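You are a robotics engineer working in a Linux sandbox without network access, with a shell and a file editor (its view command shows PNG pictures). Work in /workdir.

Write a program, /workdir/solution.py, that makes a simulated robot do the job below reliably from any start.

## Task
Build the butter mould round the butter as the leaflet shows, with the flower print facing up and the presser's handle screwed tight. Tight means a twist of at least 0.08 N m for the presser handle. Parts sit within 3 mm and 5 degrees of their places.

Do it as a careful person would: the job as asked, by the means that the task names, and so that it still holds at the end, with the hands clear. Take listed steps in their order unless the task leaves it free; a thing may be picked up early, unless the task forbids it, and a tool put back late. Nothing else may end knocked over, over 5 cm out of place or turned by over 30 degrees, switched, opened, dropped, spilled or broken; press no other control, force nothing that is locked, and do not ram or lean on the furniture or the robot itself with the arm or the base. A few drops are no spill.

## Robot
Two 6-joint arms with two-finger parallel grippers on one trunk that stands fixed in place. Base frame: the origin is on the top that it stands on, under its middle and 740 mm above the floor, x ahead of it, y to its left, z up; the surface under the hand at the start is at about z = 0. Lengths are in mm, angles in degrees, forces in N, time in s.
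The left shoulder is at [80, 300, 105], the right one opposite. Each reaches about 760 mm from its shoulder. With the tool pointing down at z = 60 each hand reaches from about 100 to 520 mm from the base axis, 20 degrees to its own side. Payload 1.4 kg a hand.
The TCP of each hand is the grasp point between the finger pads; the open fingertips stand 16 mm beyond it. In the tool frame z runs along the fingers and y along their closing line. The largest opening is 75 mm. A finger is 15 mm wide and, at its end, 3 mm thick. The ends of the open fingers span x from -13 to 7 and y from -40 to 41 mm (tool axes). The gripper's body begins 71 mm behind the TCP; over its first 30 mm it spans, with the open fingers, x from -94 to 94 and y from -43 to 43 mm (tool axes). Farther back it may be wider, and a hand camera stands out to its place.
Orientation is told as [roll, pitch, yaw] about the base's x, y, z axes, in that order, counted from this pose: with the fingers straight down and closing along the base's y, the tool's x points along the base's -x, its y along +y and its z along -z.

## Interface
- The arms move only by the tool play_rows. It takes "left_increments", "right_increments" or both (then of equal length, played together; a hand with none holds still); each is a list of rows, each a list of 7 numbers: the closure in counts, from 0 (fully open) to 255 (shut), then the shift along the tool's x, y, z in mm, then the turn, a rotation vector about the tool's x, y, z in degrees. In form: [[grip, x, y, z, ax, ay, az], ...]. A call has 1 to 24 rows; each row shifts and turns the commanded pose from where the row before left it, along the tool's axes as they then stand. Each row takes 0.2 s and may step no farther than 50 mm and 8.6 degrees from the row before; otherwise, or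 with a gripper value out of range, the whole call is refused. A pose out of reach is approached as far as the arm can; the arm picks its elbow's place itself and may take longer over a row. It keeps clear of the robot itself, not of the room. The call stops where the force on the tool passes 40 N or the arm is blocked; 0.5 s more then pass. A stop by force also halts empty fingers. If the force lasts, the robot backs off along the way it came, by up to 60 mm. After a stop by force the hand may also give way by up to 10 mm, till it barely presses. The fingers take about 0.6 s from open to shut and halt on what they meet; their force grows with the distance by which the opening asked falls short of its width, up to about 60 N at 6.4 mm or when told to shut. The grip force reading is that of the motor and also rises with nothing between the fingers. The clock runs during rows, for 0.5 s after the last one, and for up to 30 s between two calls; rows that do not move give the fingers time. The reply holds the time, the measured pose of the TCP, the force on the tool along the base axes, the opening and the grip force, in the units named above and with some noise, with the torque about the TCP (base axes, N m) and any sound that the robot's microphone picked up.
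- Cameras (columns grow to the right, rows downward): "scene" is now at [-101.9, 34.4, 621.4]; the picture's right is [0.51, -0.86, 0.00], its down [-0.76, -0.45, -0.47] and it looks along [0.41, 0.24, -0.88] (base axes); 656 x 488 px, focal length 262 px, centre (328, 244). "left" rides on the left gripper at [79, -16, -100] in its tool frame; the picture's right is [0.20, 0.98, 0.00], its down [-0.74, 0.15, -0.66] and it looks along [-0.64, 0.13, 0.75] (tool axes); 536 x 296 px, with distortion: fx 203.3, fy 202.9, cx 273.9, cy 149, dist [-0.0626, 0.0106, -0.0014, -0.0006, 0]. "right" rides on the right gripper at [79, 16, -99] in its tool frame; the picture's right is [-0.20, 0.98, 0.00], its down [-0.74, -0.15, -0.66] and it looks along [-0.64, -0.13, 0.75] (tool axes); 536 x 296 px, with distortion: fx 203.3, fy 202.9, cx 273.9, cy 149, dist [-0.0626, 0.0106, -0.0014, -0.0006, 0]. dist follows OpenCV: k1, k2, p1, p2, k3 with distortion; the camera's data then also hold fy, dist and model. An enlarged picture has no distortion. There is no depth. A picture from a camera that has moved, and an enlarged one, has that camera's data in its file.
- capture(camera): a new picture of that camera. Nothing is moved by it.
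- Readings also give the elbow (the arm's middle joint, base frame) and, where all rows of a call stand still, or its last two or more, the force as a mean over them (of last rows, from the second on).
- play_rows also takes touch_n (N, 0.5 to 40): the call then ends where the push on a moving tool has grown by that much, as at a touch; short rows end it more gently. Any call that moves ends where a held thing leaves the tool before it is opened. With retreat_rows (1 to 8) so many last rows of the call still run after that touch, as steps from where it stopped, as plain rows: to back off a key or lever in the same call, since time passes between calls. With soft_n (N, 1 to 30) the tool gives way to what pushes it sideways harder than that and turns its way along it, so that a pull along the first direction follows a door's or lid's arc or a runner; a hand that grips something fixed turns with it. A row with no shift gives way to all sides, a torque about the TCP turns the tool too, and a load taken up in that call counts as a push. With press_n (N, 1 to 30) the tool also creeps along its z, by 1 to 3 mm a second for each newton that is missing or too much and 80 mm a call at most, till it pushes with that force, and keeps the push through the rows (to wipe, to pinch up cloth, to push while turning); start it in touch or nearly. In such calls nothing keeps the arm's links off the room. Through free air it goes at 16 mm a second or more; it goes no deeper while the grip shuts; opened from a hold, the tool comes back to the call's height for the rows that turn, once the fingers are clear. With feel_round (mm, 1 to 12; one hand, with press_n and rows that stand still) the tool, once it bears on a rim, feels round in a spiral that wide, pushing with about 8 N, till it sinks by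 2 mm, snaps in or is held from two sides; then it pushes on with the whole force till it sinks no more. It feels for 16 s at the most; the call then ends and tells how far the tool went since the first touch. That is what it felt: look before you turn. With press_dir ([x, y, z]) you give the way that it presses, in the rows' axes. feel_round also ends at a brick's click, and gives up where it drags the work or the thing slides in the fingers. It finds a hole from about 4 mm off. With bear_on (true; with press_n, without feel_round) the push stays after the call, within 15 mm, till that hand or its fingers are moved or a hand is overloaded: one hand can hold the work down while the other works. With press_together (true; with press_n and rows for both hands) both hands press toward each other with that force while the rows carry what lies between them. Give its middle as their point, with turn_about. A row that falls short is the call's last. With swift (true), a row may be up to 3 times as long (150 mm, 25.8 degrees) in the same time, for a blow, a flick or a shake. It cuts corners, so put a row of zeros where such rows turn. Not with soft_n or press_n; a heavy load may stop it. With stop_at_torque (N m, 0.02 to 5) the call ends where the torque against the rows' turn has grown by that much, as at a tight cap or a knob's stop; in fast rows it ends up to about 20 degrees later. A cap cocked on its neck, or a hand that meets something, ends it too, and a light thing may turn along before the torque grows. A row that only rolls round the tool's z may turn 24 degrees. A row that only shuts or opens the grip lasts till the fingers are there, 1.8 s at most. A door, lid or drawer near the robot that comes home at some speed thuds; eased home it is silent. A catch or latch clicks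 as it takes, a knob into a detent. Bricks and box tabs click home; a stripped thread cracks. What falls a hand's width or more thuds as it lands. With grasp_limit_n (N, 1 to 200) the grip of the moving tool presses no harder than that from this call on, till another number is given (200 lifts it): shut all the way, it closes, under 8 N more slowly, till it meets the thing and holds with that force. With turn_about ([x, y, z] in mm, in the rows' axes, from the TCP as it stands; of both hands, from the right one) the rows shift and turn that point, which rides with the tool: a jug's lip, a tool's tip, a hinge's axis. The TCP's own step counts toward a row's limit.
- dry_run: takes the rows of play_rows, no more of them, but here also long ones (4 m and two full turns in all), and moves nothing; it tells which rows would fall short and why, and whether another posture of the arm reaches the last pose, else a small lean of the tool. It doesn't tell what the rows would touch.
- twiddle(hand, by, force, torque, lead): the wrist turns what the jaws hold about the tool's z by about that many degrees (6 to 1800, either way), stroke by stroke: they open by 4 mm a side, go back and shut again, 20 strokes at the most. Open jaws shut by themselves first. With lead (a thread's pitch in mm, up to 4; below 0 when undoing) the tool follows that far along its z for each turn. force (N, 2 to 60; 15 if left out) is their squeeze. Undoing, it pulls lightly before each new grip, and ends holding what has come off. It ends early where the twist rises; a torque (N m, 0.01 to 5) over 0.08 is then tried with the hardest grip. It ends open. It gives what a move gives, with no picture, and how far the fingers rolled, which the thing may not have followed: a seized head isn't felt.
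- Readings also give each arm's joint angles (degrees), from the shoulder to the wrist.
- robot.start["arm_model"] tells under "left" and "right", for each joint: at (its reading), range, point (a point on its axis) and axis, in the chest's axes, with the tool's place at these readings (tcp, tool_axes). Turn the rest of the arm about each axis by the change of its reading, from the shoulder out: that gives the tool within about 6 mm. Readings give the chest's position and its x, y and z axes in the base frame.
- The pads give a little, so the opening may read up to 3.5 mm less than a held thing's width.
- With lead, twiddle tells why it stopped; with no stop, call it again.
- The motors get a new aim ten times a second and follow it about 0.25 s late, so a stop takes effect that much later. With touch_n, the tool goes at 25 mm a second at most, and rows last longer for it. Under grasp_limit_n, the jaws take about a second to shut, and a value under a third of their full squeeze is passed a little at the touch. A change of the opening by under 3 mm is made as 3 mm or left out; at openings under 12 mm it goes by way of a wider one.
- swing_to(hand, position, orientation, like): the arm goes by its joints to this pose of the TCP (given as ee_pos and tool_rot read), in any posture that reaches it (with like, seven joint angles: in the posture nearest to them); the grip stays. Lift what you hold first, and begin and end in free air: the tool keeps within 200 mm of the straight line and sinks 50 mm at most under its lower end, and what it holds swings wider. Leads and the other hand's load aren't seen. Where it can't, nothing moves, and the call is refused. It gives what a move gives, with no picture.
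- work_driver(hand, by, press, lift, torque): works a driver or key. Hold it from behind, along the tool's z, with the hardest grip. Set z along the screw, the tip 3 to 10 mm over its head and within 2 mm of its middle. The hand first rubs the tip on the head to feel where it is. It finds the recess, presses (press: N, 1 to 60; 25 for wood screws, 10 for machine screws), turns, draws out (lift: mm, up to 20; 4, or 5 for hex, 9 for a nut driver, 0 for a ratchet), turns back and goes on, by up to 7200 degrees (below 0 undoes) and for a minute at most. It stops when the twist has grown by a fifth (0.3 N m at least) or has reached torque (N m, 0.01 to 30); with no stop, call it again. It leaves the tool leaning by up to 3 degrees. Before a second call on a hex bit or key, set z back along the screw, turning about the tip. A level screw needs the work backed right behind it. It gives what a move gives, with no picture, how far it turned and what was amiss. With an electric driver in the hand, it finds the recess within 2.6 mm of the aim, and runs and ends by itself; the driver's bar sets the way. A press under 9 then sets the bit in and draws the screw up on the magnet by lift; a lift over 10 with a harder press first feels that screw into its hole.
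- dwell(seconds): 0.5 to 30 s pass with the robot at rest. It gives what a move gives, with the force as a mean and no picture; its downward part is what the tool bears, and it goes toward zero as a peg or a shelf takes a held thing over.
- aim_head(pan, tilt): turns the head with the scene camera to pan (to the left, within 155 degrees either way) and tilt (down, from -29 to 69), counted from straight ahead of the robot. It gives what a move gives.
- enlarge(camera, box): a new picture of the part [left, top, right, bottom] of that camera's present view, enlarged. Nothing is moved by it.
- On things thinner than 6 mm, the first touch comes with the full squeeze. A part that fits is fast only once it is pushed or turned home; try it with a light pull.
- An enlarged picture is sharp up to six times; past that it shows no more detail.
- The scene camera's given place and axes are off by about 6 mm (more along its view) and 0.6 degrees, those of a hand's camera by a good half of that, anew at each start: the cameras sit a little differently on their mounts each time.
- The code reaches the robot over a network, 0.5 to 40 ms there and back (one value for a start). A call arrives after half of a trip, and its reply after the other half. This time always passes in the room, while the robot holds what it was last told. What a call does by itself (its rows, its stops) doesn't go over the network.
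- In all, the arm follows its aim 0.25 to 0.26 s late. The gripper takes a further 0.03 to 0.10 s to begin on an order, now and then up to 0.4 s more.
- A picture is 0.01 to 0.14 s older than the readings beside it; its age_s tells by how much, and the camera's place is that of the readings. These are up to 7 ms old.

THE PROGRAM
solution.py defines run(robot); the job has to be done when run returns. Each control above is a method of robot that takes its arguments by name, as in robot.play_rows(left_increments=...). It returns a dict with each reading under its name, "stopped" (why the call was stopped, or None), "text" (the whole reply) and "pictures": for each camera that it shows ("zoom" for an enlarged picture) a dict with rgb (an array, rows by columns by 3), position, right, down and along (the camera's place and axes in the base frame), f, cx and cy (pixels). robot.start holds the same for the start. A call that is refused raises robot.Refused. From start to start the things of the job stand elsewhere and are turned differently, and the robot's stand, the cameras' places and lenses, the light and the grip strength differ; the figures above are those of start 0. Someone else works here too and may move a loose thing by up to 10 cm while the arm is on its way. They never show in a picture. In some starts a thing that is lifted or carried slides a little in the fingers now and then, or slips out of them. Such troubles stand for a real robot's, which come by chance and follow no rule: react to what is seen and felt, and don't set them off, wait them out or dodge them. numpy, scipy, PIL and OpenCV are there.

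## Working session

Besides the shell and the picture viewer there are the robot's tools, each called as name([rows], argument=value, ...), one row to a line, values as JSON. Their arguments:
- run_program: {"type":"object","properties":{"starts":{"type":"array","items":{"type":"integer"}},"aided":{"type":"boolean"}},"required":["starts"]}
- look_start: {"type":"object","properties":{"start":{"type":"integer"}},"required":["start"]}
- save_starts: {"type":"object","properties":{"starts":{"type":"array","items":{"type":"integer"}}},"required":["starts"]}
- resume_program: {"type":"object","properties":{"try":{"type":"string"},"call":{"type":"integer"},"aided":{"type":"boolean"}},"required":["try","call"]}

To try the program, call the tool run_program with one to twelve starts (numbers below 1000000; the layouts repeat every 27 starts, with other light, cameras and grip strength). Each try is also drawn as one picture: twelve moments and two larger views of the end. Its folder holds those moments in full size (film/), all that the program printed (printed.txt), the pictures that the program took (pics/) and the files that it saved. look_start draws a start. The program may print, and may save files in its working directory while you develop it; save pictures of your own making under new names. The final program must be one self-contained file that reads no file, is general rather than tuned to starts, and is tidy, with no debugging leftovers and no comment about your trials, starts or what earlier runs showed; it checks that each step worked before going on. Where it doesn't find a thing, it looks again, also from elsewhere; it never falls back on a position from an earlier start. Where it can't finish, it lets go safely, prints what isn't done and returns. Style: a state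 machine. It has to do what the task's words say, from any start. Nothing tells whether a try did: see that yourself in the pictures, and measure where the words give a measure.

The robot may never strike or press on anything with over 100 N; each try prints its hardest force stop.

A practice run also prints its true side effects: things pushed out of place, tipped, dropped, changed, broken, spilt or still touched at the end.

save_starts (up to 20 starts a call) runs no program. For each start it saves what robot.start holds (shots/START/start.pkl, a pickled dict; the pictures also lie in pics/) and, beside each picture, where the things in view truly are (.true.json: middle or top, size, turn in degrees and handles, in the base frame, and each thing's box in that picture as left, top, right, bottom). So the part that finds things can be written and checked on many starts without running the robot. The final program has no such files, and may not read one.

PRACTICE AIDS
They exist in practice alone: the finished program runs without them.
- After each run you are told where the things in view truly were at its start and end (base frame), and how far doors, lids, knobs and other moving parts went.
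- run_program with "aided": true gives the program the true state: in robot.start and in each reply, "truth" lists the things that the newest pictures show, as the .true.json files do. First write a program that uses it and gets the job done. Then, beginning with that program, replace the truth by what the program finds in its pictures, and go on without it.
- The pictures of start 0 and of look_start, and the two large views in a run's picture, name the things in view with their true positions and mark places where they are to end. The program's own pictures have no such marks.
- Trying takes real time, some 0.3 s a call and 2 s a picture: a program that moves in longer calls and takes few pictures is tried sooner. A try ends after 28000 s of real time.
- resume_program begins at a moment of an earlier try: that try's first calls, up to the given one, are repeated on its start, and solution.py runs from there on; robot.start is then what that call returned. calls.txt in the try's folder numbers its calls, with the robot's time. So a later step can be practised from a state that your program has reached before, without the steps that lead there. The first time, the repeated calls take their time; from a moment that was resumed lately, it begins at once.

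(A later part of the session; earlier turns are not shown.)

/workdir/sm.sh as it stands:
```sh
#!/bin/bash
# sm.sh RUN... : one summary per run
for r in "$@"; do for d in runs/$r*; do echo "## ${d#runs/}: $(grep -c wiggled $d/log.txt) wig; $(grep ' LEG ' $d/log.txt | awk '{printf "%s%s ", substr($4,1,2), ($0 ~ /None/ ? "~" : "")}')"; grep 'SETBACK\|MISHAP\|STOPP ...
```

run_program(starts=[38,39,40,41,42,43,45,46,47,48,49,60], aided=true)

```text
start 38: the program ran to its end; ended at 45 s after 82 calls; force stops 0; side effects: none; picture: runs/029_start38/film.png
truly, at the start (base frame, mm): butter mould base middle [297.0, -202.0, 18.0], turned 17.0 degrees; flower print plate middle [91.0, -433.0, 6.0], turned -4.0 degrees; chilled butter block middle [359.0, -631.0, 24.0], turned -25.0 degrees; grooved side board middle [389.0, 41.0, 46.0], turned -126.0 degrees; end board middle [287.0, 57.0, 42.0], turned -36.0 degrees; clamping yoke middle [146.0, 116.0, 21.0], turned 27.0 degrees; grooved side board middle [352.0, 68.0, 46.0], turned -126.0 degrees; end board middle [342.0, 133.0, 42.0], turned -36.0 degrees; clamping yoke middle [408.0, 260.0, 21.0], turned 163.0 degrees; presser plate middle [230.0, -718.0, 15.0], turned 106.0 degrees; presser handle middle [446.0, -436.0, 17.0], turned 177.0 degrees; leaflet middle [583.0, -301.0, 133.0], turned -89.0 degrees; butter saucer middle [347.0, -460.0, 6.0], turned -90.0 degrees; cream crock middle [604.0, 260.0, 97.0], turned -90.0 degrees; board rack middle [352.0, 68.0, 11.0], turned -126.0 degrees; milk setting bowl middle [591.0, -690.0, 42.0], turned -90.0 degrees
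truly, at the end (base frame, mm): butter mould base middle [297.0, -202.0, 18.0], turned 17.0 degrees; flower print plate middle [91.0, -433.0, 6.0], turned -4.0 degrees; chilled butter block middle [359.0, -631.0, 24.0], turned -25.0 degrees; grooved side board middle [389.0, 41.0, 46.0], turned -126.0 degrees; end board middle [287.0, 57.0, 42.0], turned -36.0 degrees; clamping yoke middle [146.0, 116.0, 21.0], turned 27.0 degrees; grooved side board middle [352.0, 68.0, 46.0], turned -126.0 degrees; end board middle [342.0, 133.0, 42.0], turned -36.0 degrees; clamping yoke middle [408.0, 260.0, 21.0], turned 163.0 degrees; presser plate middle [230.0, -718.0, 15.0], turned 106.0 degrees; presser handle middle [446.0, -436.0, 17.0], turned 177.0 degrees
Not done: plate, butter, side A, side B, end A, end B, yoke A, yoke B, presser, handle (no plate is in sight).

start 39: the program ran to its end; ended at 801 s after 742 calls; force stops 0; side effects: none; picture: runs/029_start39/film.png
truly, at the start (base frame, mm): butter mould base middle [394.0, 231.0, 18.0], turned -7.0 degrees; flower print plate middle [180.0, 46.0, 6.0], turned 39.0 degrees; chilled butter block middle [411.0, 69.0, 24.0], turned -1.0 degrees; grooved side board middle [359.0, 425.0, 46.0], turned -111.0 degrees; end board middle [256.0, 414.0, 42.0], turned -21.0 degrees; clamping yoke middle [105.0, 547.0, 21.0], turned -92.0 degrees; grooved side board middle [316.0, 442.0, 46.0], turned -111.0 degrees; end board middle [289.0, 502.0, 42.0], turned -21.0 degrees; clamping yoke middle [140.0, 446.0, 21.0], turned -5.0 degrees; presser plate middle [155.0, -186.0, 15.0], turned 118.0 degrees; presser handle middle [274.0, -268.0, 17.0], turned -138.0 degrees; milk setting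 bowl middle [582.0, -293.0, 42.0], turned -92.0 degrees; board rack middle [316.0, 442.0, 11.0], turned -111.0 degrees; butter saucer middle [345.0, -55.0, 6.0], turned -92.0 degrees; cream crock middle [624.0, 656.0, 97.0], turned -92.0 degrees
truly, at the end (base frame, mm): butter mould base middle [394.0, 232.0, 18.0], turned -7.0 degrees; grooved side board middle [398.0, 264.0, 58.0], turned -7.0 degrees; end board middle [455.0, 225.0, 62.0], turned -7.0 degrees; clamping yoke middle [311.0, 242.0, 87.0], turned 173.0 degrees; grooved side board middle [389.0, 200.0, 58.0], turned 173.0 degrees; end board middle [332.0, 239.0, 62.0], turned -7.0 degrees; clamping yoke middle [476.0, 222.0, 87.0], turned -7.0 degrees; presser plate middle [392.0, 232.0, 103.0], turned 172.0 degrees; presser handle middle [392.0, 232.0, 130.0], turned 64.0 degrees
The mould is built and its handle is tight.

start 40: the program ran to its end; ended at 512 s after 484 calls; force stops 0; side effects: none; picture: runs/029_start40/film.png
truly, at the start (base frame, mm): butter mould base middle [441.0, -189.0, 18.0], turned 176.0 degrees; flower print plate middle [163.0, -484.0, 6.0], turned -93.0 degrees; chilled butter block middle [339.0, -558.0, 24.0], turned -69.0 degrees; grooved side board middle [288.0, 6.0, 46.0], turned -88.0 degrees; end board middle [198.0, -45.0, 42.0], turned 2.0 degrees; clamping yoke middle [385.0, 126.0, 21.0], turned -122.0 degrees; grooved side board middle [242.0, 4.0, 46.0], turned -88.0 degrees; end board middle [194.0, 49.0, 42.0], turned 2.0 degrees; clamping yoke middle [436.0, -4.0, 21.0], turned -127.0 degrees; presser plate middle [462.0, -694.0, 15.0], turned -171.0 degrees; presser handle middle [289.0, -388.0, 17.0],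 turned -32.0 degrees; cream crock middle [517.0, 284.0, 97.0], turned -76.0 degrees; butter saucer middle [443.0, -477.0, 6.0], turned -76.0 degrees; board rack middle [242.0, 4.0, 11.0], turned -88.0 degrees; leaflet middle [706.0, -142.0, 133.0], turned -75.0 degrees
truly, at the end (base frame, mm): butter mould base middle [441.0, -189.0, 18.0], turned 176.0 degrees; chilled butter block middle [444.0, -188.0, 64.0], turned -4.0 degrees; grooved side board middle [443.0, -157.0, 58.0], turned -5.0 degrees; end board middle [502.0, -193.0, 62.0], turned -5.0 degrees; clamping yoke middle [523.0, -195.0, 87.0], turned -5.0 degrees; grooved side board middle [438.0, -220.0, 58.0], turned 176.0 degrees; end board middle [380.0, -183.0, 62.0], turned -5.0 degrees; clamping yoke middle [358.0, -183.0, 87.0], turned -5.0 degrees; presser plate middle [462.0, -694.0, 15.0], turned -171.0 degrees; presser handle middle [289.0, -388.0, 17.0], turned -32.0 degrees
Not done: presser, handle (the presser is gone).

start 41: the program ran to its end; ended at 887 s after 742 calls; force stops 0; side effects: none; picture: runs/029_start41/film.png
truly, at the start (base frame, mm): butter mould base middle [437.0, -196.0, 18.0], turned -98.0 degrees; flower print plate middle [155.0, -169.0, 6.0], turned 27.0 degrees; chilled butter block middle [129.0, -476.0, 24.0], turned 40.0 degrees; grooved side board middle [343.0, 79.0, 46.0], turned -86.0 degrees; end board middle [254.0, 26.0, 42.0], turned 4.0 degrees; clamping yoke middle [166.0, 204.0, 21.0], turned 170.0 degrees; grooved side board middle [297.0, 76.0, 46.0], turned -86.0 degrees; end board middle [248.0, 119.0, 42.0], turned 4.0 degrees; clamping yoke middle [261.0, 307.0, 21.0], turned -121.0 degrees; presser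 plate middle [200.0, -672.0, 15.0], turned -131.0 degrees; presser handle middle [312.0, -591.0, 17.0], turned -149.0 degrees; butter saucer middle [342.0, -439.0, 6.0], turned -90.0 degrees; cream crock middle [598.0, 280.0, 97.0], turned -90.0 degrees; board rack middle [297.0, 76.0, 11.0], turned -86.0 degrees; leaflet middle [656.0, -126.0, 133.0], turned -92.0 degrees; milk setting bowl middle [587.0, -670.0, 42.0], turned -90.0 degrees
truly, at the end (base frame, mm): butter mould base middle [437.0, -196.0, 18.0], turned -99.0 degrees; chilled butter block middle [439.0, -195.0, 64.0], turned 81.0 degrees; grooved side board middle [405.0, -192.0, 58.0], turned 81.0 degrees; end board middle [428.0, -258.0, 62.0], turned -99.0 degrees; clamping yoke middle [424.0, -279.0, 87.0], turned 81.0 degrees; grooved side board middle [468.0, -202.0, 58.0], turned -99.0 degrees; end board middle [446.0, -136.0, 62.0], turned -98.0 degrees; clamping yoke middle [449.0, -114.0, 87.0], turned 81.0 degrees; presser plate middle [434.0, -199.0, 103.0], turned 81.0 degrees; presser handle middle [434.0, -199.0, 130.0], turned 37.0 degrees
The mould is built and its handle is tight.

start 42: the program ran to its end; ended at 936 s after 816 calls; force stops 0; side effects: none; picture: runs/029_start42/film.png
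truly, at the start (base frame, mm): butter mould base middle [263.0, -75.0, 18.0], turned -23.0 degrees; flower print plate middle [464.0, -65.0, 6.0], turned -87.0 degrees; chilled butter block middle [264.0, -321.0, 24.0], turned 86.0 degrees; grooved side board middle [337.0, 241.0, 46.0], turned -92.0 degrees; end board middle [243.0, 197.0, 42.0], turned -2.0 degrees; clamping yoke middle [99.0, 97.0, 21.0], turned -167.0 degrees; grooved side board middle [291.0, 243.0, 46.0], turned -92.0 degrees; end board middle [246.0, 291.0, 42.0], turned -2.0 degrees; clamping yoke middle [163.0, 221.0, 21.0], turned 27.0 degrees; presser plate middle [338.0, -465.0, 15.0], turned -76.0 degrees; presser handle middle [461.0, -455.0, 17.0], turned -45.0 degrees; butter saucer middle [413.0, -287.0, 6.0], turned -79.0 degrees; board rack middle [291.0, 243.0, 11.0], turned -92.0 degrees; cream crock middle [528.0, 468.0, 97.0], turned -79.0 degrees; leaflet middle [615.0, 101.0, 133.0], turned -87.0 degrees; milk setting bowl middle [697.0, -467.0, 42.0], turned -79.0 degrees
truly, at the end (base frame, mm): butter mould base middle [263.0, -75.0, 18.0], turned -23.0 degrees; chilled butter block middle [265.0, -75.0, 64.0], turned -22.0 degrees; grooved side board middle [275.0, -45.0, 58.0], turned -23.0 degrees; end board middle [206.0, -50.0, 62.0], turned -23.0 degrees; clamping yoke middle [187.0, -41.0, 87.0], turned 157.0 degrees; grooved side board middle [250.0, -104.0, 58.0], turned 157.0 degrees; end board middle [319.0, -99.0, 62.0], turned -23.0 degrees; clamping yoke middle [339.0, -107.0, 87.0], turned -23.0 degrees; presser plate middle [270.0, -64.0, 109.0], turned -38.0 degrees; presser handle middle [267.0, -69.0, 135.0], turned -121.0 degrees
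Not done: handle (no handle is in sight).

start 43: the program ran to its end; ended at 922 s after 827 calls; force stops 0; side effects: none; picture: runs/029_start43/film.png
truly, at the start (base frame, mm): butter mould base middle [295.0, 129.0, 18.0], turned 154.0 degrees; flower print plate middle [199.0, -36.0, 6.0], turned -69.0 degrees; chilled butter block middle [405.0, -117.0, 28.0], turned 66.0 degrees; grooved side board middle [468.0, 354.0, 46.0], turned -104.0 degrees; end board middle [368.0, 330.0, 42.0], turned -14.0 degrees; clamping yoke middle [173.0, 460.0, 21.0], turned 141.0 degrees; grooved side board middle [424.0, 365.0, 46.0], turned -104.0 degrees; end board middle [390.0, 421.0, 42.0], turned -14.0 degrees; clamping yoke middle [418.0, 595.0, 21.0], turned -99.0 degrees; presser plate middle [225.0, -253.0, 15.0], turned 173.0 degrees; presser handle middle [341.0, -241.0, 17.0], turned -11.0 degrees; milk setting bowl middle [507.0, -406.0, 42.0], turned -103.0 degrees; butter saucer middle [412.0, -108.0, 6.0], turned -129.0 degrees; board rack middle [424.0, 365.0, 11.0], turned -104.0 degrees; leaflet middle [657.0, -20.0, 133.0], turned -102.0 degrees
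truly, at the end (base frame, mm): butter mould base middle [295.0, 129.0, 18.0], turned 153.0 degrees; chilled butter block middle [295.0, 128.0, 64.0], turned 154.0 degrees; grooved side board middle [310.0, 157.0, 58.0], turned -27.0 degrees; end board middle [240.0, 156.0, 62.0], turned 153.0 degrees; clamping yoke middle [369.0, 92.0, 87.0], turned 153.0 degrees; grooved side board middle [281.0, 100.0, 58.0], turned 153.0 degrees; end board middle [350.0, 101.0, 62.0], turned -27.0 degrees; clamping yoke middle [221.0, 167.0, 87.0], turned 153.0 degrees; presser plate middle [295.0, 130.0, 103.0], turned -28.0 degrees; presser handle middle [295.0, 130.0, 130.0], turned 107.0 degrees
The mould is built and its handle is tight.

start 45: the program ran to its end; ended at 907 s after 808 calls; force stops 0; side effects: none; picture: runs/029_start45/film.png
truly, at the start (base frame, mm): butter mould base middle [259.0, -223.0, 18.0], turned -85.0 degrees; flower print plate middle [112.0, -468.0, 6.0], turned 134.0 degrees; chilled butter block middle [433.0, -261.0, 24.0], turned 134.0 degrees; grooved side board middle [259.0, 90.0, 46.0], turned -76.0 degrees; end board middle [180.0, 23.0, 42.0], turned 14.0 degrees; clamping yoke middle [411.0, -161.0, 21.0], turned -61.0 degrees; grooved side board middle [214.0, 79.0, 46.0], turned -76.0 degrees; end board middle [158.0, 114.0, 42.0], turned 14.0 degrees; clamping yoke middle [252.0, 272.0, 21.0], turned 50.0 degrees; presser plate middle [156.0, -606.0, 15.0], turned 25.0 degrees; presser handle middle [406.0, -690.0, 17.0], turned -177.0 degrees; butter saucer middle [392.0, -450.0, 6.0], turned -82.0 degrees; cream crock middle [548.0, 298.0, 97.0], turned -82.0 degrees; board rack middle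 [214.0, 79.0, 11.0], turned -76.0 degrees; leaflet middle [651.0, -146.0, 133.0], turned -89.0 degrees; milk setting bowl middle [666.0, -645.0, 42.0], turned -82.0 degrees
truly, at the end (base frame, mm): butter mould base middle [259.0, -223.0, 18.0], turned -86.0 degrees; chilled butter block middle [259.0, -220.0, 64.0], turned -86.0 degrees; grooved side board middle [226.0, -225.0, 58.0], turned 94.0 degrees; end board middle [254.0, -162.0, 62.0], turned -86.0 degrees; clamping yoke middle [252.0, -140.0, 87.0], turned -86.0 degrees; grooved side board middle [291.0, -221.0, 58.0], turned -86.0 degrees; end board middle [263.0, -285.0, 62.0], turned -86.0 degrees; clamping yoke middle [264.0, -306.0, 87.0], turned -86.0 degrees; presser plate middle [258.0, -224.0, 103.0], turned -88.0 degrees; presser handle middle [258.0, -224.0, 130.0], turned -134.0 degrees
The mould is built and its handle is tight.

start 46: the program ran to its end; ended at 851 s after 737 calls; force stops 0; side effects: none; picture: runs/029_start46/film.png
truly, at the start (base frame, mm): butter mould base middle [293.0, 56.0, 18.0], turned -96.0 degrees; flower print plate middle [102.0, -94.0, 6.0], turned -144.0 degrees; chilled butter block middle [462.0, 7.0, 24.0], turned 65.0 degrees; grooved side board middle [424.0, 310.0, 46.0], turned -84.0 degrees; end board middle [338.0, 253.0, 42.0], turned 6.0 degrees; clamping yoke middle [154.0, 166.0, 21.0], turned 171.0 degrees; grooved side board middle [379.0, 305.0, 46.0], turned -84.0 degrees; end board middle [328.0, 347.0, 42.0], turned 6.0 degrees; clamping yoke middle [204.0, 408.0, 21.0], turned -164.0 degrees; presser plate middle [212.0, -306.0, 15.0], turned 71.0 degrees; presser handle middle [223.0, -195.0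, 17.0], turned -14.0 degrees; board rack middle [379.0, 305.0, 11.0], turned -84.0 degrees; butter saucer middle [333.0, -189.0, 6.0], turned -96.0 degrees; milk setting bowl middle [553.0, -444.0, 42.0], turned -96.0 degrees; cream crock middle [661.0, 500.0, 97.0], turned -96.0 degrees; leaflet middle [646.0, -33.0, 133.0], turned -101.0 degrees
truly, at the end (base frame, mm): butter mould base middle [293.0, 56.0, 18.0], turned -96.0 degrees; chilled butter block middle [293.0, 53.0, 64.0], turned 84.0 degrees; grooved side board middle [325.0, 53.0, 58.0], turned -96.0 degrees; end board middle [299.0, 118.0, 62.0], turned 84.0 degrees; clamping yoke middle [284.0, -26.0, 87.0], turned 84.0 degrees; grooved side board middle [261.0, 60.0, 58.0], turned 84.0 degrees; end board middle [287.0, -5.0, 62.0], turned -96.0 degrees; clamping yoke middle [302.0, 139.0, 87.0], turned -96.0 degrees; presser plate middle [293.0, 58.0, 103.0], turned -98.0 degrees; presser handle middle [293.0, 58.0, 130.0], turned 160.0 degrees
The mould is built and its handle is tight.

start 47: the program ran to its end; ended at 803 s after 747 calls; force stops 0; side effects: none; picture: runs/029_start47/film.png
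truly, at the start (base frame, mm): butter mould base middle [423.0, -207.0, 18.0], turned 115.0 degrees; flower print plate middle [204.0, -281.0, 6.0], turned -64.0 degrees; chilled butter block middle [97.0, -459.0, 24.0], turned 80.0 degrees; grooved side board middle [240.0, 48.0, 46.0], turned -96.0 degrees; end board middle [144.0, 11.0, 42.0], turned -6.0 degrees; clamping yoke middle [372.0, 357.0, 21.0], turned 108.0 degrees; grooved side board middle [194.0, 53.0, 46.0], turned -96.0 degrees; end board middle [153.0, 104.0, 42.0], turned -6.0 degrees; clamping yoke middle [415.0, 89.0, 21.0], turned 91.0 degrees; presser plate middle [205.0, -572.0, 15.0], turned 161.0 degrees; presser handle middle [360.0, -616.0, 17.0], turned 158.0 degrees; butter saucer middle [332.0, -444.0, 6.0], turned -94.0 degrees; cream crock middle [633.0, 258.0, 97.0], turned -94.0 degrees; leaflet middle [661.0, -288.0, 133.0], turned -93.0 degrees; board rack middle [194.0, 53.0, 11.0], turned -96.0 degrees; milk setting bowl middle [562.0, -689.0, 42.0], turned -94.0 degrees
truly, at the end (base frame, mm): butter mould base middle [423.0, -207.0, 18.0], turned 114.0 degrees; chilled butter block middle [421.0, -210.0, 64.0], turned -66.0 degrees; grooved side board middle [452.0, -193.0, 58.0], turned -65.0 degrees; end board middle [398.0, -151.0, 62.0], turned -65.0 degrees; clamping yoke middle [457.0, -282.0, 87.0], turned 114.0 degrees; grooved side board middle [393.0, -220.0, 58.0], turned 114.0 degrees; end board middle [449.0, -262.0, 62.0], turned -66.0 degrees; clamping yoke middle [388.0, -131.0, 87.0], turned 114.0 degrees; presser plate middle [422.0, -206.0, 103.0], turned -66.0 degrees; presser handle middle [360.0, -616.0, 17.0], turned 158.0 degrees
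Not done: end A, handle (the end is out of reach).

start 48: the program ran to its end; ended at 859 s after 887 calls; force stops 0; side effects: none; picture: runs/029_start48/film.png
truly, at the start (base frame, mm): butter mould base middle [327.0, 22.0, 18.0], turned -61.0 degrees; flower print plate middle [186.0, -211.0, 6.0], turned -170.0 degrees; chilled butter block middle [212.0, -408.0, 24.0], turned 112.0 degrees; grooved side board middle [320.0, 283.0, 46.0], turned -84.0 degrees; end board middle [234.0, 227.0, 42.0], turned 6.0 degrees; clamping yoke middle [452.0, 329.0, 21.0], turned -148.0 degrees; grooved side board middle [275.0, 278.0, 46.0], turned -84.0 degrees; end board middle [224.0, 320.0, 42.0], turned 6.0 degrees; clamping yoke middle [379.0, 476.0, 21.0], turned -24.0 degrees; presser plate middle [386.0, -448.0, 15.0], turned 84.0 degrees; presser handle middle [250.0, -271.0, 17.0], turned 102.0 degrees; butter saucer middle [371.0, -219.0, 6.0], turned -84.0 degrees; board rack middle [275.0, 278.0, 11.0], turned -84.0 degrees; cream crock middle [548.0, 524.0, 97.0], turned -84.0 degrees; leaflet middle [660.0, 179.0, 133.0], turned -89.0 degrees; milk setting bowl middle [639.0, -422.0, 42.0], turned -84.0 degrees
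truly, at the end (base frame, mm): butter mould base middle [327.0, 22.0, 18.0], turned -61.0 degrees; grooved side board middle [356.0, 38.0, 58.0], turned -61.0 degrees; end board middle [357.0, -32.0, 62.0], turned -61.0 degrees; clamping yoke middle [287.0, 95.0, 87.0], turned -61.0 degrees; grooved side board middle [299.0, 7.0, 58.0], turned 119.0 degrees; end board middle [297.0, 76.0, 62.0], turned -61.0 degrees; clamping yoke middle [368.0, -50.0, 87.0], turned -61.0 degrees; presser plate middle [327.0, 22.0, 103.0], turned -63.0 degrees; presser handle middle [327.0, 22.0, 130.0], turned 162.0 degrees
The mould is built and its handle is tight.

start 49: the program ran to its end; ended at 895 s after 774 calls; force stops 0; side effects: none; picture: runs/029_start49/film.png
truly, at the start (base frame, mm): butter mould base middle [400.0, 23.0, 18.0], turned -24.0 degrees; flower print plate middle [169.0, -34.0, 6.0], turned 66.0 degrees; chilled butter block middle [302.0, -450.0, 24.0], turned -4.0 degrees; grooved side board middle [417.0, 279.0, 46.0], turned -103.0 degrees; end board middle [317.0, 254.0, 42.0], turned -13.0 degrees; clamping yoke middle [188.0, 468.0, 21.0], turned -31.0 degrees; grooved side board middle [372.0, 290.0, 46.0], turned -103.0 degrees; end board middle [338.0, 346.0, 42.0], turned -13.0 degrees; clamping yoke middle [332.0, 486.0, 21.0], turned 177.0 degrees; presser plate middle [189.0, -320.0, 15.0], turned -72.0 degrees; presser handle middle [287.0, -364.0, 17.0], turned 173.0 degrees; board rack middle [372.0, 290.0, 11.0], turned -103.0 degrees; butter saucer middle [347.0, -240.0, 6.0], turned -90.0 degrees; milk setting bowl middle [593.0, -469.0, 42.0], turned -90.0 degrees; cream crock middle [599.0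, 481.0, 97.0], turned -90.0 degrees; leaflet middle [686.0, -25.0, 133.0], turned -91.0 degrees
truly, at the end (base frame, mm): butter mould base middle [400.0, 23.0, 18.0], turned -24.0 degrees; flower print plate middle [401.0, 23.0, 34.0], turned 156.0 degrees; grooved side board middle [413.0, 53.0, 58.0], turned -24.0 degrees; end board middle [456.0, -2.0, 62.0], turned -24.0 degrees; clamping yoke middle [324.0, 57.0, 87.0], turned -24.0 degrees; grooved side board middle [386.0, -6.0, 58.0], turned 156.0 degrees; end board middle [343.0, 48.0, 62.0], turned 156.0 degrees; clamping yoke middle [475.0, -11.0, 87.0], turned -24.0 degrees; presser plate middle [399.0, 23.0, 103.0], turned -26.0 degrees; presser handle middle [399.0, 23.0, 130.0], turned 109.0 degrees
The mould is built and its handle is tight.

start 60: the program ran to its end; ended at 44 s after 594 calls; force stops 0; side effects: none; picture: runs/029_start60/film.png
truly, at the start (base frame, mm): butter mould base middle [391.0, 300.0, 18.0], turned -12.0 degrees; flower print plate middle [31.0, 143.0, 6.0], turned -149.0 degrees; chilled butter block middle [180.0, 218.0, 24.0], turned -60.0 degrees; grooved side board middle [363.0, 528.0, 46.0], turned -125.0 degrees; end board middle [261.0, 542.0, 42.0], turned -35.0 degrees; clamping yoke middle [140.0, 638.0, 21.0], turned -6.0 degrees; grooved side board middle [325.0, 554.0, 46.0], turned -125.0 degrees; end board middle [315.0, 619.0, 42.0], turned -35.0 degrees; clamping yoke middle [308.0, 703.0, 21.0], turned -108.0 degrees; presser plate middle [181.0, -155.0, 15.0], turned 21.0 degrees; presser handle middle [403.0, 104.0, 17.0], turned 97.0 degrees; milk setting bowl middle [501.0, -244.0, 42.0], turned -96.0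 degrees; leaflet middle [646.0, 222.0, 133.0], turned -93.0 degrees; board rack middle [325.0, 554.0, 11.0], turned -125.0 degrees; butter saucer middle [280.0, 9.0, 6.0], turned -96.0 degrees
truly, at the end (base frame, mm): butter mould base middle [391.0, 300.0, 18.0], turned -12.0 degrees; flower print plate middle [31.0, 143.0, 6.0], turned -149.0 degrees; chilled butter block middle [180.0, 218.0, 24.0], turned -60.0 degrees; grooved side board middle [363.0, 528.0, 46.0], turned -125.0 degrees; end board middle [261.0, 542.0, 42.0], turned -35.0 degrees; clamping yoke middle [140.0, 638.0, 21.0], turned -6.0 degrees; grooved side board middle [325.0, 554.0, 46.0], turned -125.0 degrees; end board middle [315.0, 619.0, 42.0], turned -35.0 degrees; clamping yoke middle [308.0, 703.0, 21.0], turned -108.0 degrees; presser plate middle [181.0, -155.0, 15.0], turned 21.0 degrees; presser handle middle [403.0, 104.0, 17.0], turned 97.0 degrees
Not done: plate, butter, side A, side B, end A, end B, yoke A, yoke B, presser, handle (the plate is out of reach).
```

```bash
cd /workdir; sed -i 's/SETBACK\\|MISHAP\\|/SETBACK\\|/' sm.sh; ./sm.sh 029; grep END runs/029*/log.txt | cut -d: -f2
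```

```text
## 029_start38: 0 wig; 
28 SETBACK no plate is in sight
## 029_start39: 0 wig; pl pl bu si si~ si en en yo yo pr ha~ ha 
## 029_start40: 0 wig; pl pl bu si si si si en en en yo yo pr pr pr pr 
454 SETBACK the presser is gone
## 029_start41: 0 wig; pl pl bu si si en en si yo yo~ yo~ yo~ yo yo pr pr ha~ ha 
514 SETBACK the presser is not under the hand
732 STOPPED play_rows stopped in row 9 (right hand): the held thing left the tool; the commanded pose is now the measured one
## 029_start42: 4 wig; pl pl bu si si si si en en en si si si si yo yo yo pr ha~ ha 
368 SETBACK the side 1 does not go in
786 SETBACK the handle has come off the stud
798 SETBACK no handle is in sight
## 029_start43: 1 wig; pl pl bu si si en si si en yo yo pr~ pr~ pr~ pr~ pr pr pr ha~ ha~ ha~ ha ha 
## 029_start45: 3 wig; pl pl bu si si si si~ si en en yo yo~ yo~ yo~ yo yo yo pr pr~ pr ha~ ha 
174 SETBACK the right arm has no clear way
577 SETBACK the presser does not go in
## 029_start46: 0 wig; pl pl bu bu bu si si si en en yo yo yo pr ha~ ha~ ha ha 
## 029_start47: 1 wig; pl pl bu si si si si en en en si si si si yo yo~ yo~ yo yo yo pr 
732 SETBACK the end is out of reach
## 029_start48: 0 wig; pl pl bu si si si si en en en yo yo yo yo yo~ yo yo pr ha~ ha 
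380 SETBACK the left arm has no clear way
## 029_start49: 1 wig; pl pl bu bu bu si si si en en en yo yo yo pr ha~ ha~ ha~ ha ha 
## 029_start60: 0 wig; 
156 SETBACK the plate is out of reach
  82    28 END real 119.17 cpu 16.46
 742   801 END real 1859.03 cpu 160.31
 484   512 END real 1150.37 cpu 109.07
 742   887 END real 2093.75 cpu 194.71
 816   927 END real 2236.00 cpu 197.02
 827   922 END real 2095.44 cpu 177.39
 808   907 END real 2095.08 cpu 166.08
 737   851 END real 1881.66 cpu 142.79
 747   801 END real 1859.77 cpu 204.81
 887   859 END real 1906.76 cpu 147.37
 774   896 END real 1953.52 cpu 159.76
 594    28 END real 200.22 cpu 15.50
```

```bash
cd /workdir
for s in 39 40 41 42 43 45 46 47 48 49; do echo "## $s"; grep -o '^ *[0-9]* \|butter([^)]*)' runs/029_start$s/log.txt | awk '/butter/{printf "%s%s; ", n, $0} !/butter/{n=$0}' | sed 's/  */ /g; s/butter//g'; echo; grep 'CHECK' runs/029_start$s/log.txt | awk '{printf "%s:%s ", $1, $4}'; echo; done
```

```text
## 39
 1 (411,69,24 y-1 t0); 101 (413,67,42 y-1 t0); 102 (392,231,100 y-6 t0); 104 (392,231,71 y-7 t1); 108 (392,230,68 y-6 t1); 112 (393,231,67 y-6 t1); 113 (393,231,65 y-6 t1); 114 (392,232,67 y-6 t1); 118 (395,231,69 y-6 t1); 119 (394,231,67 y-6 t1); 120 (392,232,66 y-6 t1); 125 (392,231,66 y-6 t1); 130 (392,231,64 y-6 t0); 
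90:plate 139:butter 188:side 219:side 270:side 314:end 362:end 437:yoke 528:yoke 576:presser 613:handle 
## 40
 1 (339,-558,24 y-69 t0); 97 (338,-559,24 y-69 t0); 98 (335,-556,38 y-69 t1); 99 (441,-190,94 y-4 t1); 101 (439,-189,77 y-4 t0); 105 (439,-188,73 y-5 t1); 109 (439,-188,68 y-5 t1); 110 (439,-188,66 y-5 t0); 111 (440,-188,69 y-5 t1); 115 (441,-188,64 y-5 t0); 148 (441,-188,64 y-4 t0); 282 (444,-188,64 y-4 t0); 
87:plate 124:butter 186:side 237:side 291:end 334:end 390:yoke 451:yoke 
## 41
 1 (129,-476,24 y40 t0); 85 (129,-475,24 y40 t0); 86 (128,-473,38 y40 t2); 87 (435,-196,89 y81 t2); 89 (436,-196,69 y82 t1); 90 (436,-196,68 y82 t1); 93 (437,-197,72 y82 t1); 97 (437,-196,65 y82 t1); 98 (435,-197,66 y82 t1); 99 (436,-196,66 y82 t1); 107 (436,-196,64 y81 t0); 188 (437,-196,64 y81 t0); 245 (437,-193,64 y81 t0); 307 (437,-194,64 y81 t0); 559 (438,-194,64 y81 t0); 560 (440,-195,64 y82 t0); 561 (440,-195,64 y81 t0); 735 (439,-195,64 y81 t0); 
74:plate 116:butter 164:side 209:side 254:end 299:end 337:side 393:yoke 437:yoke 508:yoke 569:presser 602:handle 
## 42
 1 (264,-321,24 y86 t0); 81 (263,-320,42 y86 t0); 82 (258,-252,88 y-165 t6); 83 (275,-119,113 y-48 t3); 84 (260,-75,93 y-23 t1); 86 (262,-75,76 y-23 t1); 90 (263,-77,71 y-23 t0); 91 (265,-74,74 y-23 t1); 92 (263,-75,72 y-23 t1); 96 (262,-75,70 y-23 t1); 100 (265,-75,64 y-22 t0); 
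69:plate 109:butter 166:side 215:side 263:end 330:end 405:side 478:yoke 552:yoke 606:presser 637:handle 
## 43
 1 (405,-117,28 y66 t0); 87 (404,-117,28 y66 t0); 88 (402,-115,40 y66 t1); 89 (285,132,93 y152 t1); 91 (293,132,69 y154 t1); 95 (294,128,70 y153 t1); 96 (295,129,71 y153 t0); 100 (295,129,66 y153 t0); 104 (295,129,64 y153 t0); 139 (295,130,64 y153 t0); 236 (295,129,64 y153 t0); 254 (295,129,64 y152 t0); 599 (294,128,64 y154 t0); 729 (295,128,64 y154 t0); 731 (294,128,64 y154 t0); 738 (295,128,64 y154 t0); 740 (294,128,64 y154 t0); 750 (295,128,64 y153 t0); 754 (295,128,64 y154 t0); 765 (295,128,64 y153 t0); 776 (295,128,64 y154 t0); 
76:plate 113:butter 161:side 204:side 245:end 285:side 325:side 368:end 434:yoke 504:yoke 562:presser 608:presser 662:handle 695:handle 
## 45
 1 (433,-261,24 y134 t0); 86 (432,-262,24 y134 t0); 87 (433,-262,40 y134 t1); 88 (288,-228,110 y-120 t2); 89 (259,-223,100 y-86 t1); 91 (257,-224,75 y-85 t1); 95 (257,-222,69 y-85 t1); 99 (257,-222,65 y-86 t1); 104 (258,-222,65 y-85 t1); 108 (258,-222,64 y-86 t0); 339 (258,-220,64 y-86 t0); 570 (259,-220,64 y-85 t0); 711 (259,-219,64 y-85 t0); 720 (259,-219,64 y-86 t0); 722 (259,-220,64 y-86 t0); 731 (259,-219,64 y-86 t0); 732 (259,-220,64 y-86 t0); 746 (258,-219,64 y-86 t0); 797 (259,-220,64 y-86 t0); 
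75:plate 117:butter 162:side 199:side 243:side 297:end 348:end 423:yoke 476:yoke 536:yoke 600:presser 644:presser 680:handle 
## 46
 1 (462,7,24 y65 t0); 87 (463,7,24 y65 t0); 88 (455,1,34 y65 t1); 89 (294,52,91 y84 t0); 91 (293,56,72 y84 t1); 95 (291,57,72 y84 t0); 96 (292,58,72 y84 t0); 100 (291,56,64 y84 t0); 101 (291,56,65 y84 t0); 102 (293,58,68 y84 t1); 106 (292,57,67 y84 t1); 107 (292,56,67 y84 t1); 111 (293,56,64 y83 t0); 254 (293,53,64 y84 t0); 
72:plate 120:butter 179:side 222:side 263:end 305:end 362:yoke 424:yoke 477:presser 531:handle 565:handle 
## 47
 1 (97,-459,24 y80 t0); 91 (97,-463,40 y80 t1); 92 (270,-458,76 y-172 t8); 93 (421,-205,90 y-66 t2); 95 (420,-206,75 y-66 t1); 99 (422,-208,70 y-65 t2); 103 (423,-206,68 y-65 t2); 104 (422,-207,67 y-66 t3); 105 (422,-206,66 y-66 t2); 109 (422,-206,65 y-66 t1); 113 (419,-208,65 y-66 t1); 114 (423,-206,67 y-66 t1); 115 (423,-206,66 y-66 t1); 119 (421,-208,65 y-65 t1); 120 (422,-207,66 y-66 t1); 125 (423,-207,64 y-66 t0); 126 (423,-206,64 y-66 t0); 230 (423,-207,64 y-66 t0); 236 (422,-207,64 y-66 t0); 325 (424,-210,64 y-65 t0); 365 (424,-210,63 y-65 t0); 369 (424,-210,64 y-65 t0); 411 (421,-211,64 y-65 t0); 413 (420,-211,64 y-65 t0); 431 (420,-210,64 y-66 t0); 433 (420,-210,64 y-65 t0); 437 (421,-210,64 y-66 t0); 607 (421,-210,64 y-65 t0); 665 (421,-210,64 y-66 t0); 
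79:plate 134:butter 195:side 267:side 334:end 380:end 420:side 460:side 524:yoke 557:yoke 623:yoke 691:yoke 732:presser 
## 48
 1 (212,-408,24 y112 t0); 88 (211,-408,24 y112 t0); 89 (212,-411,39 y113 t1); 90 (328,15,95 y119 t1); 92 (325,20,74 y120 t1); 96 (325,21,66 y120 t1); 97 (325,21,67 y120 t1); 98 (325,22,67 y120 t0); 102 (327,22,66 y120 t0); 106 (326,21,64 y120 t0); 299 (327,19,64 y119 t0); 
77:plate 115:butter 166:side 209:side 265:end 308:end 368:yoke 405:yoke 472:yoke 521:presser 733:handle 
## 49
 1 (302,-450,24 y-4 t0); 88 (302,-451,24 y-4 t0); 89 (306,-453,38 y-4 t1); 90 (451,-196,93 y98 t2); 91 (398,22,89 y156 t1); 93 (396,22,75 y156 t1); 97 (397,21,71 y156 t1); 98 (400,24,72 y156 t2); 99 (399,23,71 y157 t1); 103 (398,22,65 y156 t1); 104 (398,21,68 y156 t1); 105 (397,21,69 y156 t1); 109 (399,25,67 y156 t1); 110 (396,21,65 y156 t1); 111 (399,23,67 y156 t1); 112 (399,23,67 y156 t0); 115 (400,24,66 y156 t1); 116 (399,23,67 y156 t0); 120 (400,23,64 y155 t0); 253 (403,21,64 y155 t0); 314 (403,22,64 y156 t0); 736 (403,21,64 y156 t0); 
72:plate 129:butter 175:side 217:side 262:end 329:end 399:yoke 501:yoke 549:presser 608:handle 
```

```bash
cd /workdir && cat src/parts.py src/arm.py
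```

```text
# ---------------------------------------------------------------- the things of the job

def make_base():
    shape = Shape().block("base", (-130, 130, -70, 70, 0, 25), bevel=0.1,
                          hollows=[(-100.5, 100.5, y - 6.5, y + 6.5, 17, 25) for y in (-32, 32)])
    for x in (-42, 42):
        shape.lathe("brass", [(3.45, 25), (3.45, 30), (1.9, 32)], (x, 0), 12)
    return shape


def make_plate():
    shape = Shape().block("pale", (-54, 54, -25, 25, 0, 12))
    for x in (-42, 42):
        shape.marking(circle(x, 0, 4.3), 12, "hollow", "pale")
    return shape


def make_hand(opening):
    shape = Shape()
    for s in (-1, 1):
        tip, knuckle, root = ([[x0, s * (opening / 2 + y0), z], [x1, s * (opening / 2 + y0), z],
                               [x1, s * (opening / 2 + y1), z], [x0, s * (opening / 2 + y1), z]]
                              for z, x0, x1, y0, y1 in FINGER)
        shape.prism("hand", tip, knuckle).prism("hand", knuckle, root)
        shape.lines([[tip[1], tip[2], UP, [1, 0, 0]]], False)
    return shape.solid(box_planes((-94, 6, -28 - opening / 2, 28 + opening / 2, -85, -55)), "hand")


FINGER = [(16, -6, 6.5, 0, 2.75), (-9.8, -25.3, 6.5, 0, 7.3), (-56, -73.6, 7.2, 4.9, 26)]
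HANDLE_PROFILE = [(14, 0), (14, 16), (18, 30), (18, 40), (13, 48), (6, 51)]
SHAPES = {
    "base": make_base(),
    "plate": make_plate(),
    "butter": Shape().rounded("butter", (-52, 52, -23.5, 23.5, 0, 48), 4),
    "side": Shape().block("pale", (-100, 100, -6, 6, 0, 76), cuts=[(x - 7.5, x + 7.5, -6, 6, 68, 76) for x in (-83, 83)],
                          hollows=[(x - 6.2, x + 6.2, -6, -2.2, 0, 76) for x in (-61.3, 61.3)]),
    "end": Shape().block("pale", (-29, 29, -5.7, 5.7, 0, 68)),
    "yoke": Shape().block("dark", (-51, 51, -7, 7, 0, 42), cuts=[(-39, 39, -7, 7, 0, 22)]),
    "presser": Shape().block("pale", (-54, 54, -25, 25, 0, 15)).lathe("brass", [(6, 15), (6, 26.5), (4.5, 29)]),
    "handle": Shape().lathe("dark", HANDLE_PROFILE, facets=32),
    "rack": Shape().block("dark", (-90, 90, -66, 66, 0, 22), cuts=[(-90, 90, y - 7, y + 7, 8, 22) for y in (-46, 0, 46)]),
    "saucer": Shape().block("white", (-75, 75, -45, 45, 0, 12), cuts=[(-70, 70, -40, 40, 4, 12)], bevel=0.5),
    "crock": Shape().lathe("dark", [(80, 0), (110, 110), (100, 193)]),
    "bowl": Shape().lathe("white", [(80, 0), (150, 85)]),
    "leaflet": Shape().solid(prism_planes(*([[-210, y, z], [210, y, z], [210, -96, z], [-210, -96, z]]
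                                            for y, z in ((96, 0), (-39, 265)))), "white"),
}
# Half length, half width, height and the radius by which the outline is rounded out.
BULK = {"base": (130, 70, 25, 0), "plate": (54, 25, 12, 0), "butter": (52, 23.5, 48, 0), "side": (100, 6, 76, 0),
        "end": (29, 5.7, 68, 0), "yoke": (51, 7, 42, 0), "presser": (54, 25, 15, 0), "handle": (0, 0, 51, 18),
        "rack": (90, 66, 22, 0), "saucer": (75, 45, 12, 0), "crock": (0, 0, 200, 120), "bowl": (0, 0, 85, 154),
        "leaflet": (215, 100, 265, 0)}
IN_RACK = {"side 1": flat(0, 46, 0, 8), "side 2": flat(0, 0, 0, 8), "end 1": flat(-47, -46, 0, 8), "end 2": flat(47, -46, 0, 8)}
PLACES = {"plate": shift(z=25), "butter": shift(z=37), "side A": flat(0, 32, 0, 17), "side B": flat(0, -32, 180, 17),
          "end A": flat(61.3, 0, 90, 25), "end B": flat(-61.3, 0, 90, 25), "yoke A": flat(83, 0, 90, 63),
          "yoke B": flat(-83, 0, 90, 63), "presser": shift(z=85), "handle": shift(z=100)}
LYING = shift(z=17) @ turn("y", 82) @ shift(z=-25.5)
USUAL_REST = {"base": shift(z=3), "butter": shift(z=2), "handle": LYING}


def corners(kind):
    """Points whose hull is the thing."""
    if kind in ("crock", "bowl", "handle"):
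        return SHAPES[kind].edges[:, 0]
    if kind == "leaflet":
        return np.r_[grid([-210, 210], [96], [0]), grid([-210, 210], [-39], [265])]
    x, y, z, _ = BULK[kind]
    return grid([-x, x], [-y, y], [0, z])


def levelled(kind, T):
    """The pose T brought over the origin, with the thing's longer way along x."""
    points = apply(T, corners(kind))[:, :2]
    middle = points.mean(0)
    x, y = np.linalg.svd(points - middle, full_matrices=False)[2][0]
    return inv(flat(*middle, np.degrees(np.arctan2(y, x)))) @ T


# ---------------------------------------------------------------- driving an arm

class Setback(Exception):
    """A step has not worked."""


class Arm:
    """One arm: what it is told, where it reads, and how far its soft joints trail their aim."""

    def __init__(self, robot, side):
        self.robot, self.side, self.reply = robot, side, robot.start
        self.q = inverse(side, tool_pose(robot.start, side))
        self.aim, self.way, self.grip = self.q.copy(), np.zeros(6), 0
        self.lag = np.c_[np.zeros(6), DRAG]
        self.lag_cov = np.array([np.diag([d, 0.4 * d]) ** 2 for d in DRAG])

    def reading(self, name):
        return self.reply[f"{self.side}_{name}"]

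    def rows(self, aims, longest=np.inf, widest=np.inf):
        poses, rows = forward(self.side, np.r_[[self.aim], aims]), []
        for A, B in zip(poses, poses[1:]):
            step = untwist(inv(A) @ B)
            parts = int(max(np.linalg.norm(step[:3]) / longest, np.linalg.norm(step[3:]) / widest)) + 1
            stops = [blend(A, B, k / parts) for k in range(parts + 1)]
            rows += [[self.grip, *untwist(inv(a) @ b).tolist()] for a, b in zip(stops, stops[1:])]
        return rows

    def play(self, aims, slipping=False, **options):
        """A row to each set of joint angles; where the fingers are expected to slip, that is no setback."""
        rows = self.rows(aims, 49, 8.5)
        for first in range(0, len(rows), 24):
            self.reply = self.robot.play_rows(**{self.side + "_increments": rows[first:first + 24]}, **options)
            self.q = inverse(self.side, tool_pose(self.reply, self.side))
            if self.reply["stopped"] or "out of reach" in self.reply["text"]:
                self.aim, self.way = self.q + (0 if self.reply["stopped"] else self.lag[:, 0]), np.zeros(6)
                if slipping and "left the tool" in (self.reply["stopped"] or ""):
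                    return
                raise Setback(f"the {self.side} arm stopped: {self.reply['stopped'] or 'out of reach'}")
        self.aim = np.array(aims[-1])

    def reaches(self, qs):
        """Whether the robot would let the arm go through these postures without meeting its own body."""
        stops = [self.aim, folded(self.aim), folded(qs[0]), qs[0]]
        path = [p for a, b in zip(stops, stops[1:]) for p in np.linspace(a, b, 5)[1:]]
        rows = self.rows(np.r_[path, qs[1:]] + self.lag[:, 0])
        try:
            text = self.robot.dry_run(**{self.side + "_increments": rows})["text"]
        except self.robot.Refused:
            return True
        trace("  dry", len(path), len(rows), text[:200].replace("\n", " "))
        return all(int(row) < len(path) for row in re.findall(r"\d+", text.split("(")[0]))

    def leading(self, path):
        """Aims that lie ahead of the path by each joint's sag and friction."""
        aims, anchor = [], self.q.copy()
        for q in path:
            moves = np.abs(q - anchor) > 0.15 * DRAG
            self.way = np.where(moves, np.sign(q - anchor), self.way)
            anchor = np.where(moves, q, anchor)
            aims.append(q + self.lag[:, 0] + self.way * self.lag[:, 1])
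        return aims

    def follow(self, path, speed=1.0, free=True):
        """Ease along joint angles; a move through free air also teaches the joints' lag."""
        path = np.r_[[self.q], path]
        poses = forward(self.side, path)
        steps = np.array([untwist(inv(A) @ B) for A, B in zip(poses, poses[1:])])
        cost = np.maximum(np.linalg.norm(steps[:, :3], axis=1) / 40, np.linalg.norm(steps[:, 3:], axis=1) / 7) / speed
        along = np.r_[0, np.cumsum(cost + 1e-9)]
        count = np.arange(int(along[-1] + 2.2))
        pace = np.cumsum(np.minimum(np.minimum(count + 1, count[::-1] + 0.6) / 2.5, 1.0))
        rows = np.stack([np.interp(pace / pace[-1] * along[-1], along, joint) for joint in path.T], 1)
        before = self.q
        self.play(self.leading(rows))
        if free:
            self.learn(before)

    def learn(self, before):
        travel = min(np.linalg.norm(self.q - before) / 40, 1.5)
        for j in range(6):
            self.lag_cov[j] += np.diag([0.6, 0.2]) ** 2 * DRAG[j] ** 2 * (travel ** 2 + 0.02)
            h = np.array([1.0, self.way[j]])
            short = self.aim[j] - self.q[j] - h @ self.lag[j]
            if abs(self.q[j] - before[j]) > 0.15 * DRAG[j] or short * self.way[j] > 0:
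                gain = self.lag_cov[j] @ h / (h @ self.lag_cov[j] @ h + (0.15 * DRAG[j]) ** 2)
                self.lag[j] += gain * short
                self.lag_cov[j] -= np.outer(gain, h @ self.lag_cov[j])
        self.lag[:, 1] = np.clip(self.lag[:, 1], 0.2 * DRAG, 2.5 * DRAG)

    def swing(self, stops, speed=1.0):
        """Through sets of joint angles, straight in the joints."""
        stops = [self.q, *stops]
        self.follow(np.concatenate([between(a, b, 3.0)[1:] for a, b in zip(stops, stops[1:])]), speed)

    def relax(self):
        """Stop pressing: aim at where the arm is."""
        self.way = np.zeros(6)
        self.play([self.q + self.lag[:, 0]])

    def open(self, opening, rows=1, force=200):
        self.grip = int(np.clip(round(255 * (1 - opening / 75)), 0, 255))
        self.play([self.aim] * rows, True, grasp_limit_n=force)

    def shut(self, force):
        self.open(0, 3, force)


def folded(q):
    return np.r_[q[0], -10, 90, 35, 0, q[5]]


def between(a, b, step):
    return np.linspace(a, b, int(np.abs(np.subtract(b, a)).max() / step) + 2)


DRAG = np.array([0.3, 0.7, 0.7, 0.5, 0.5, 0.5])
```

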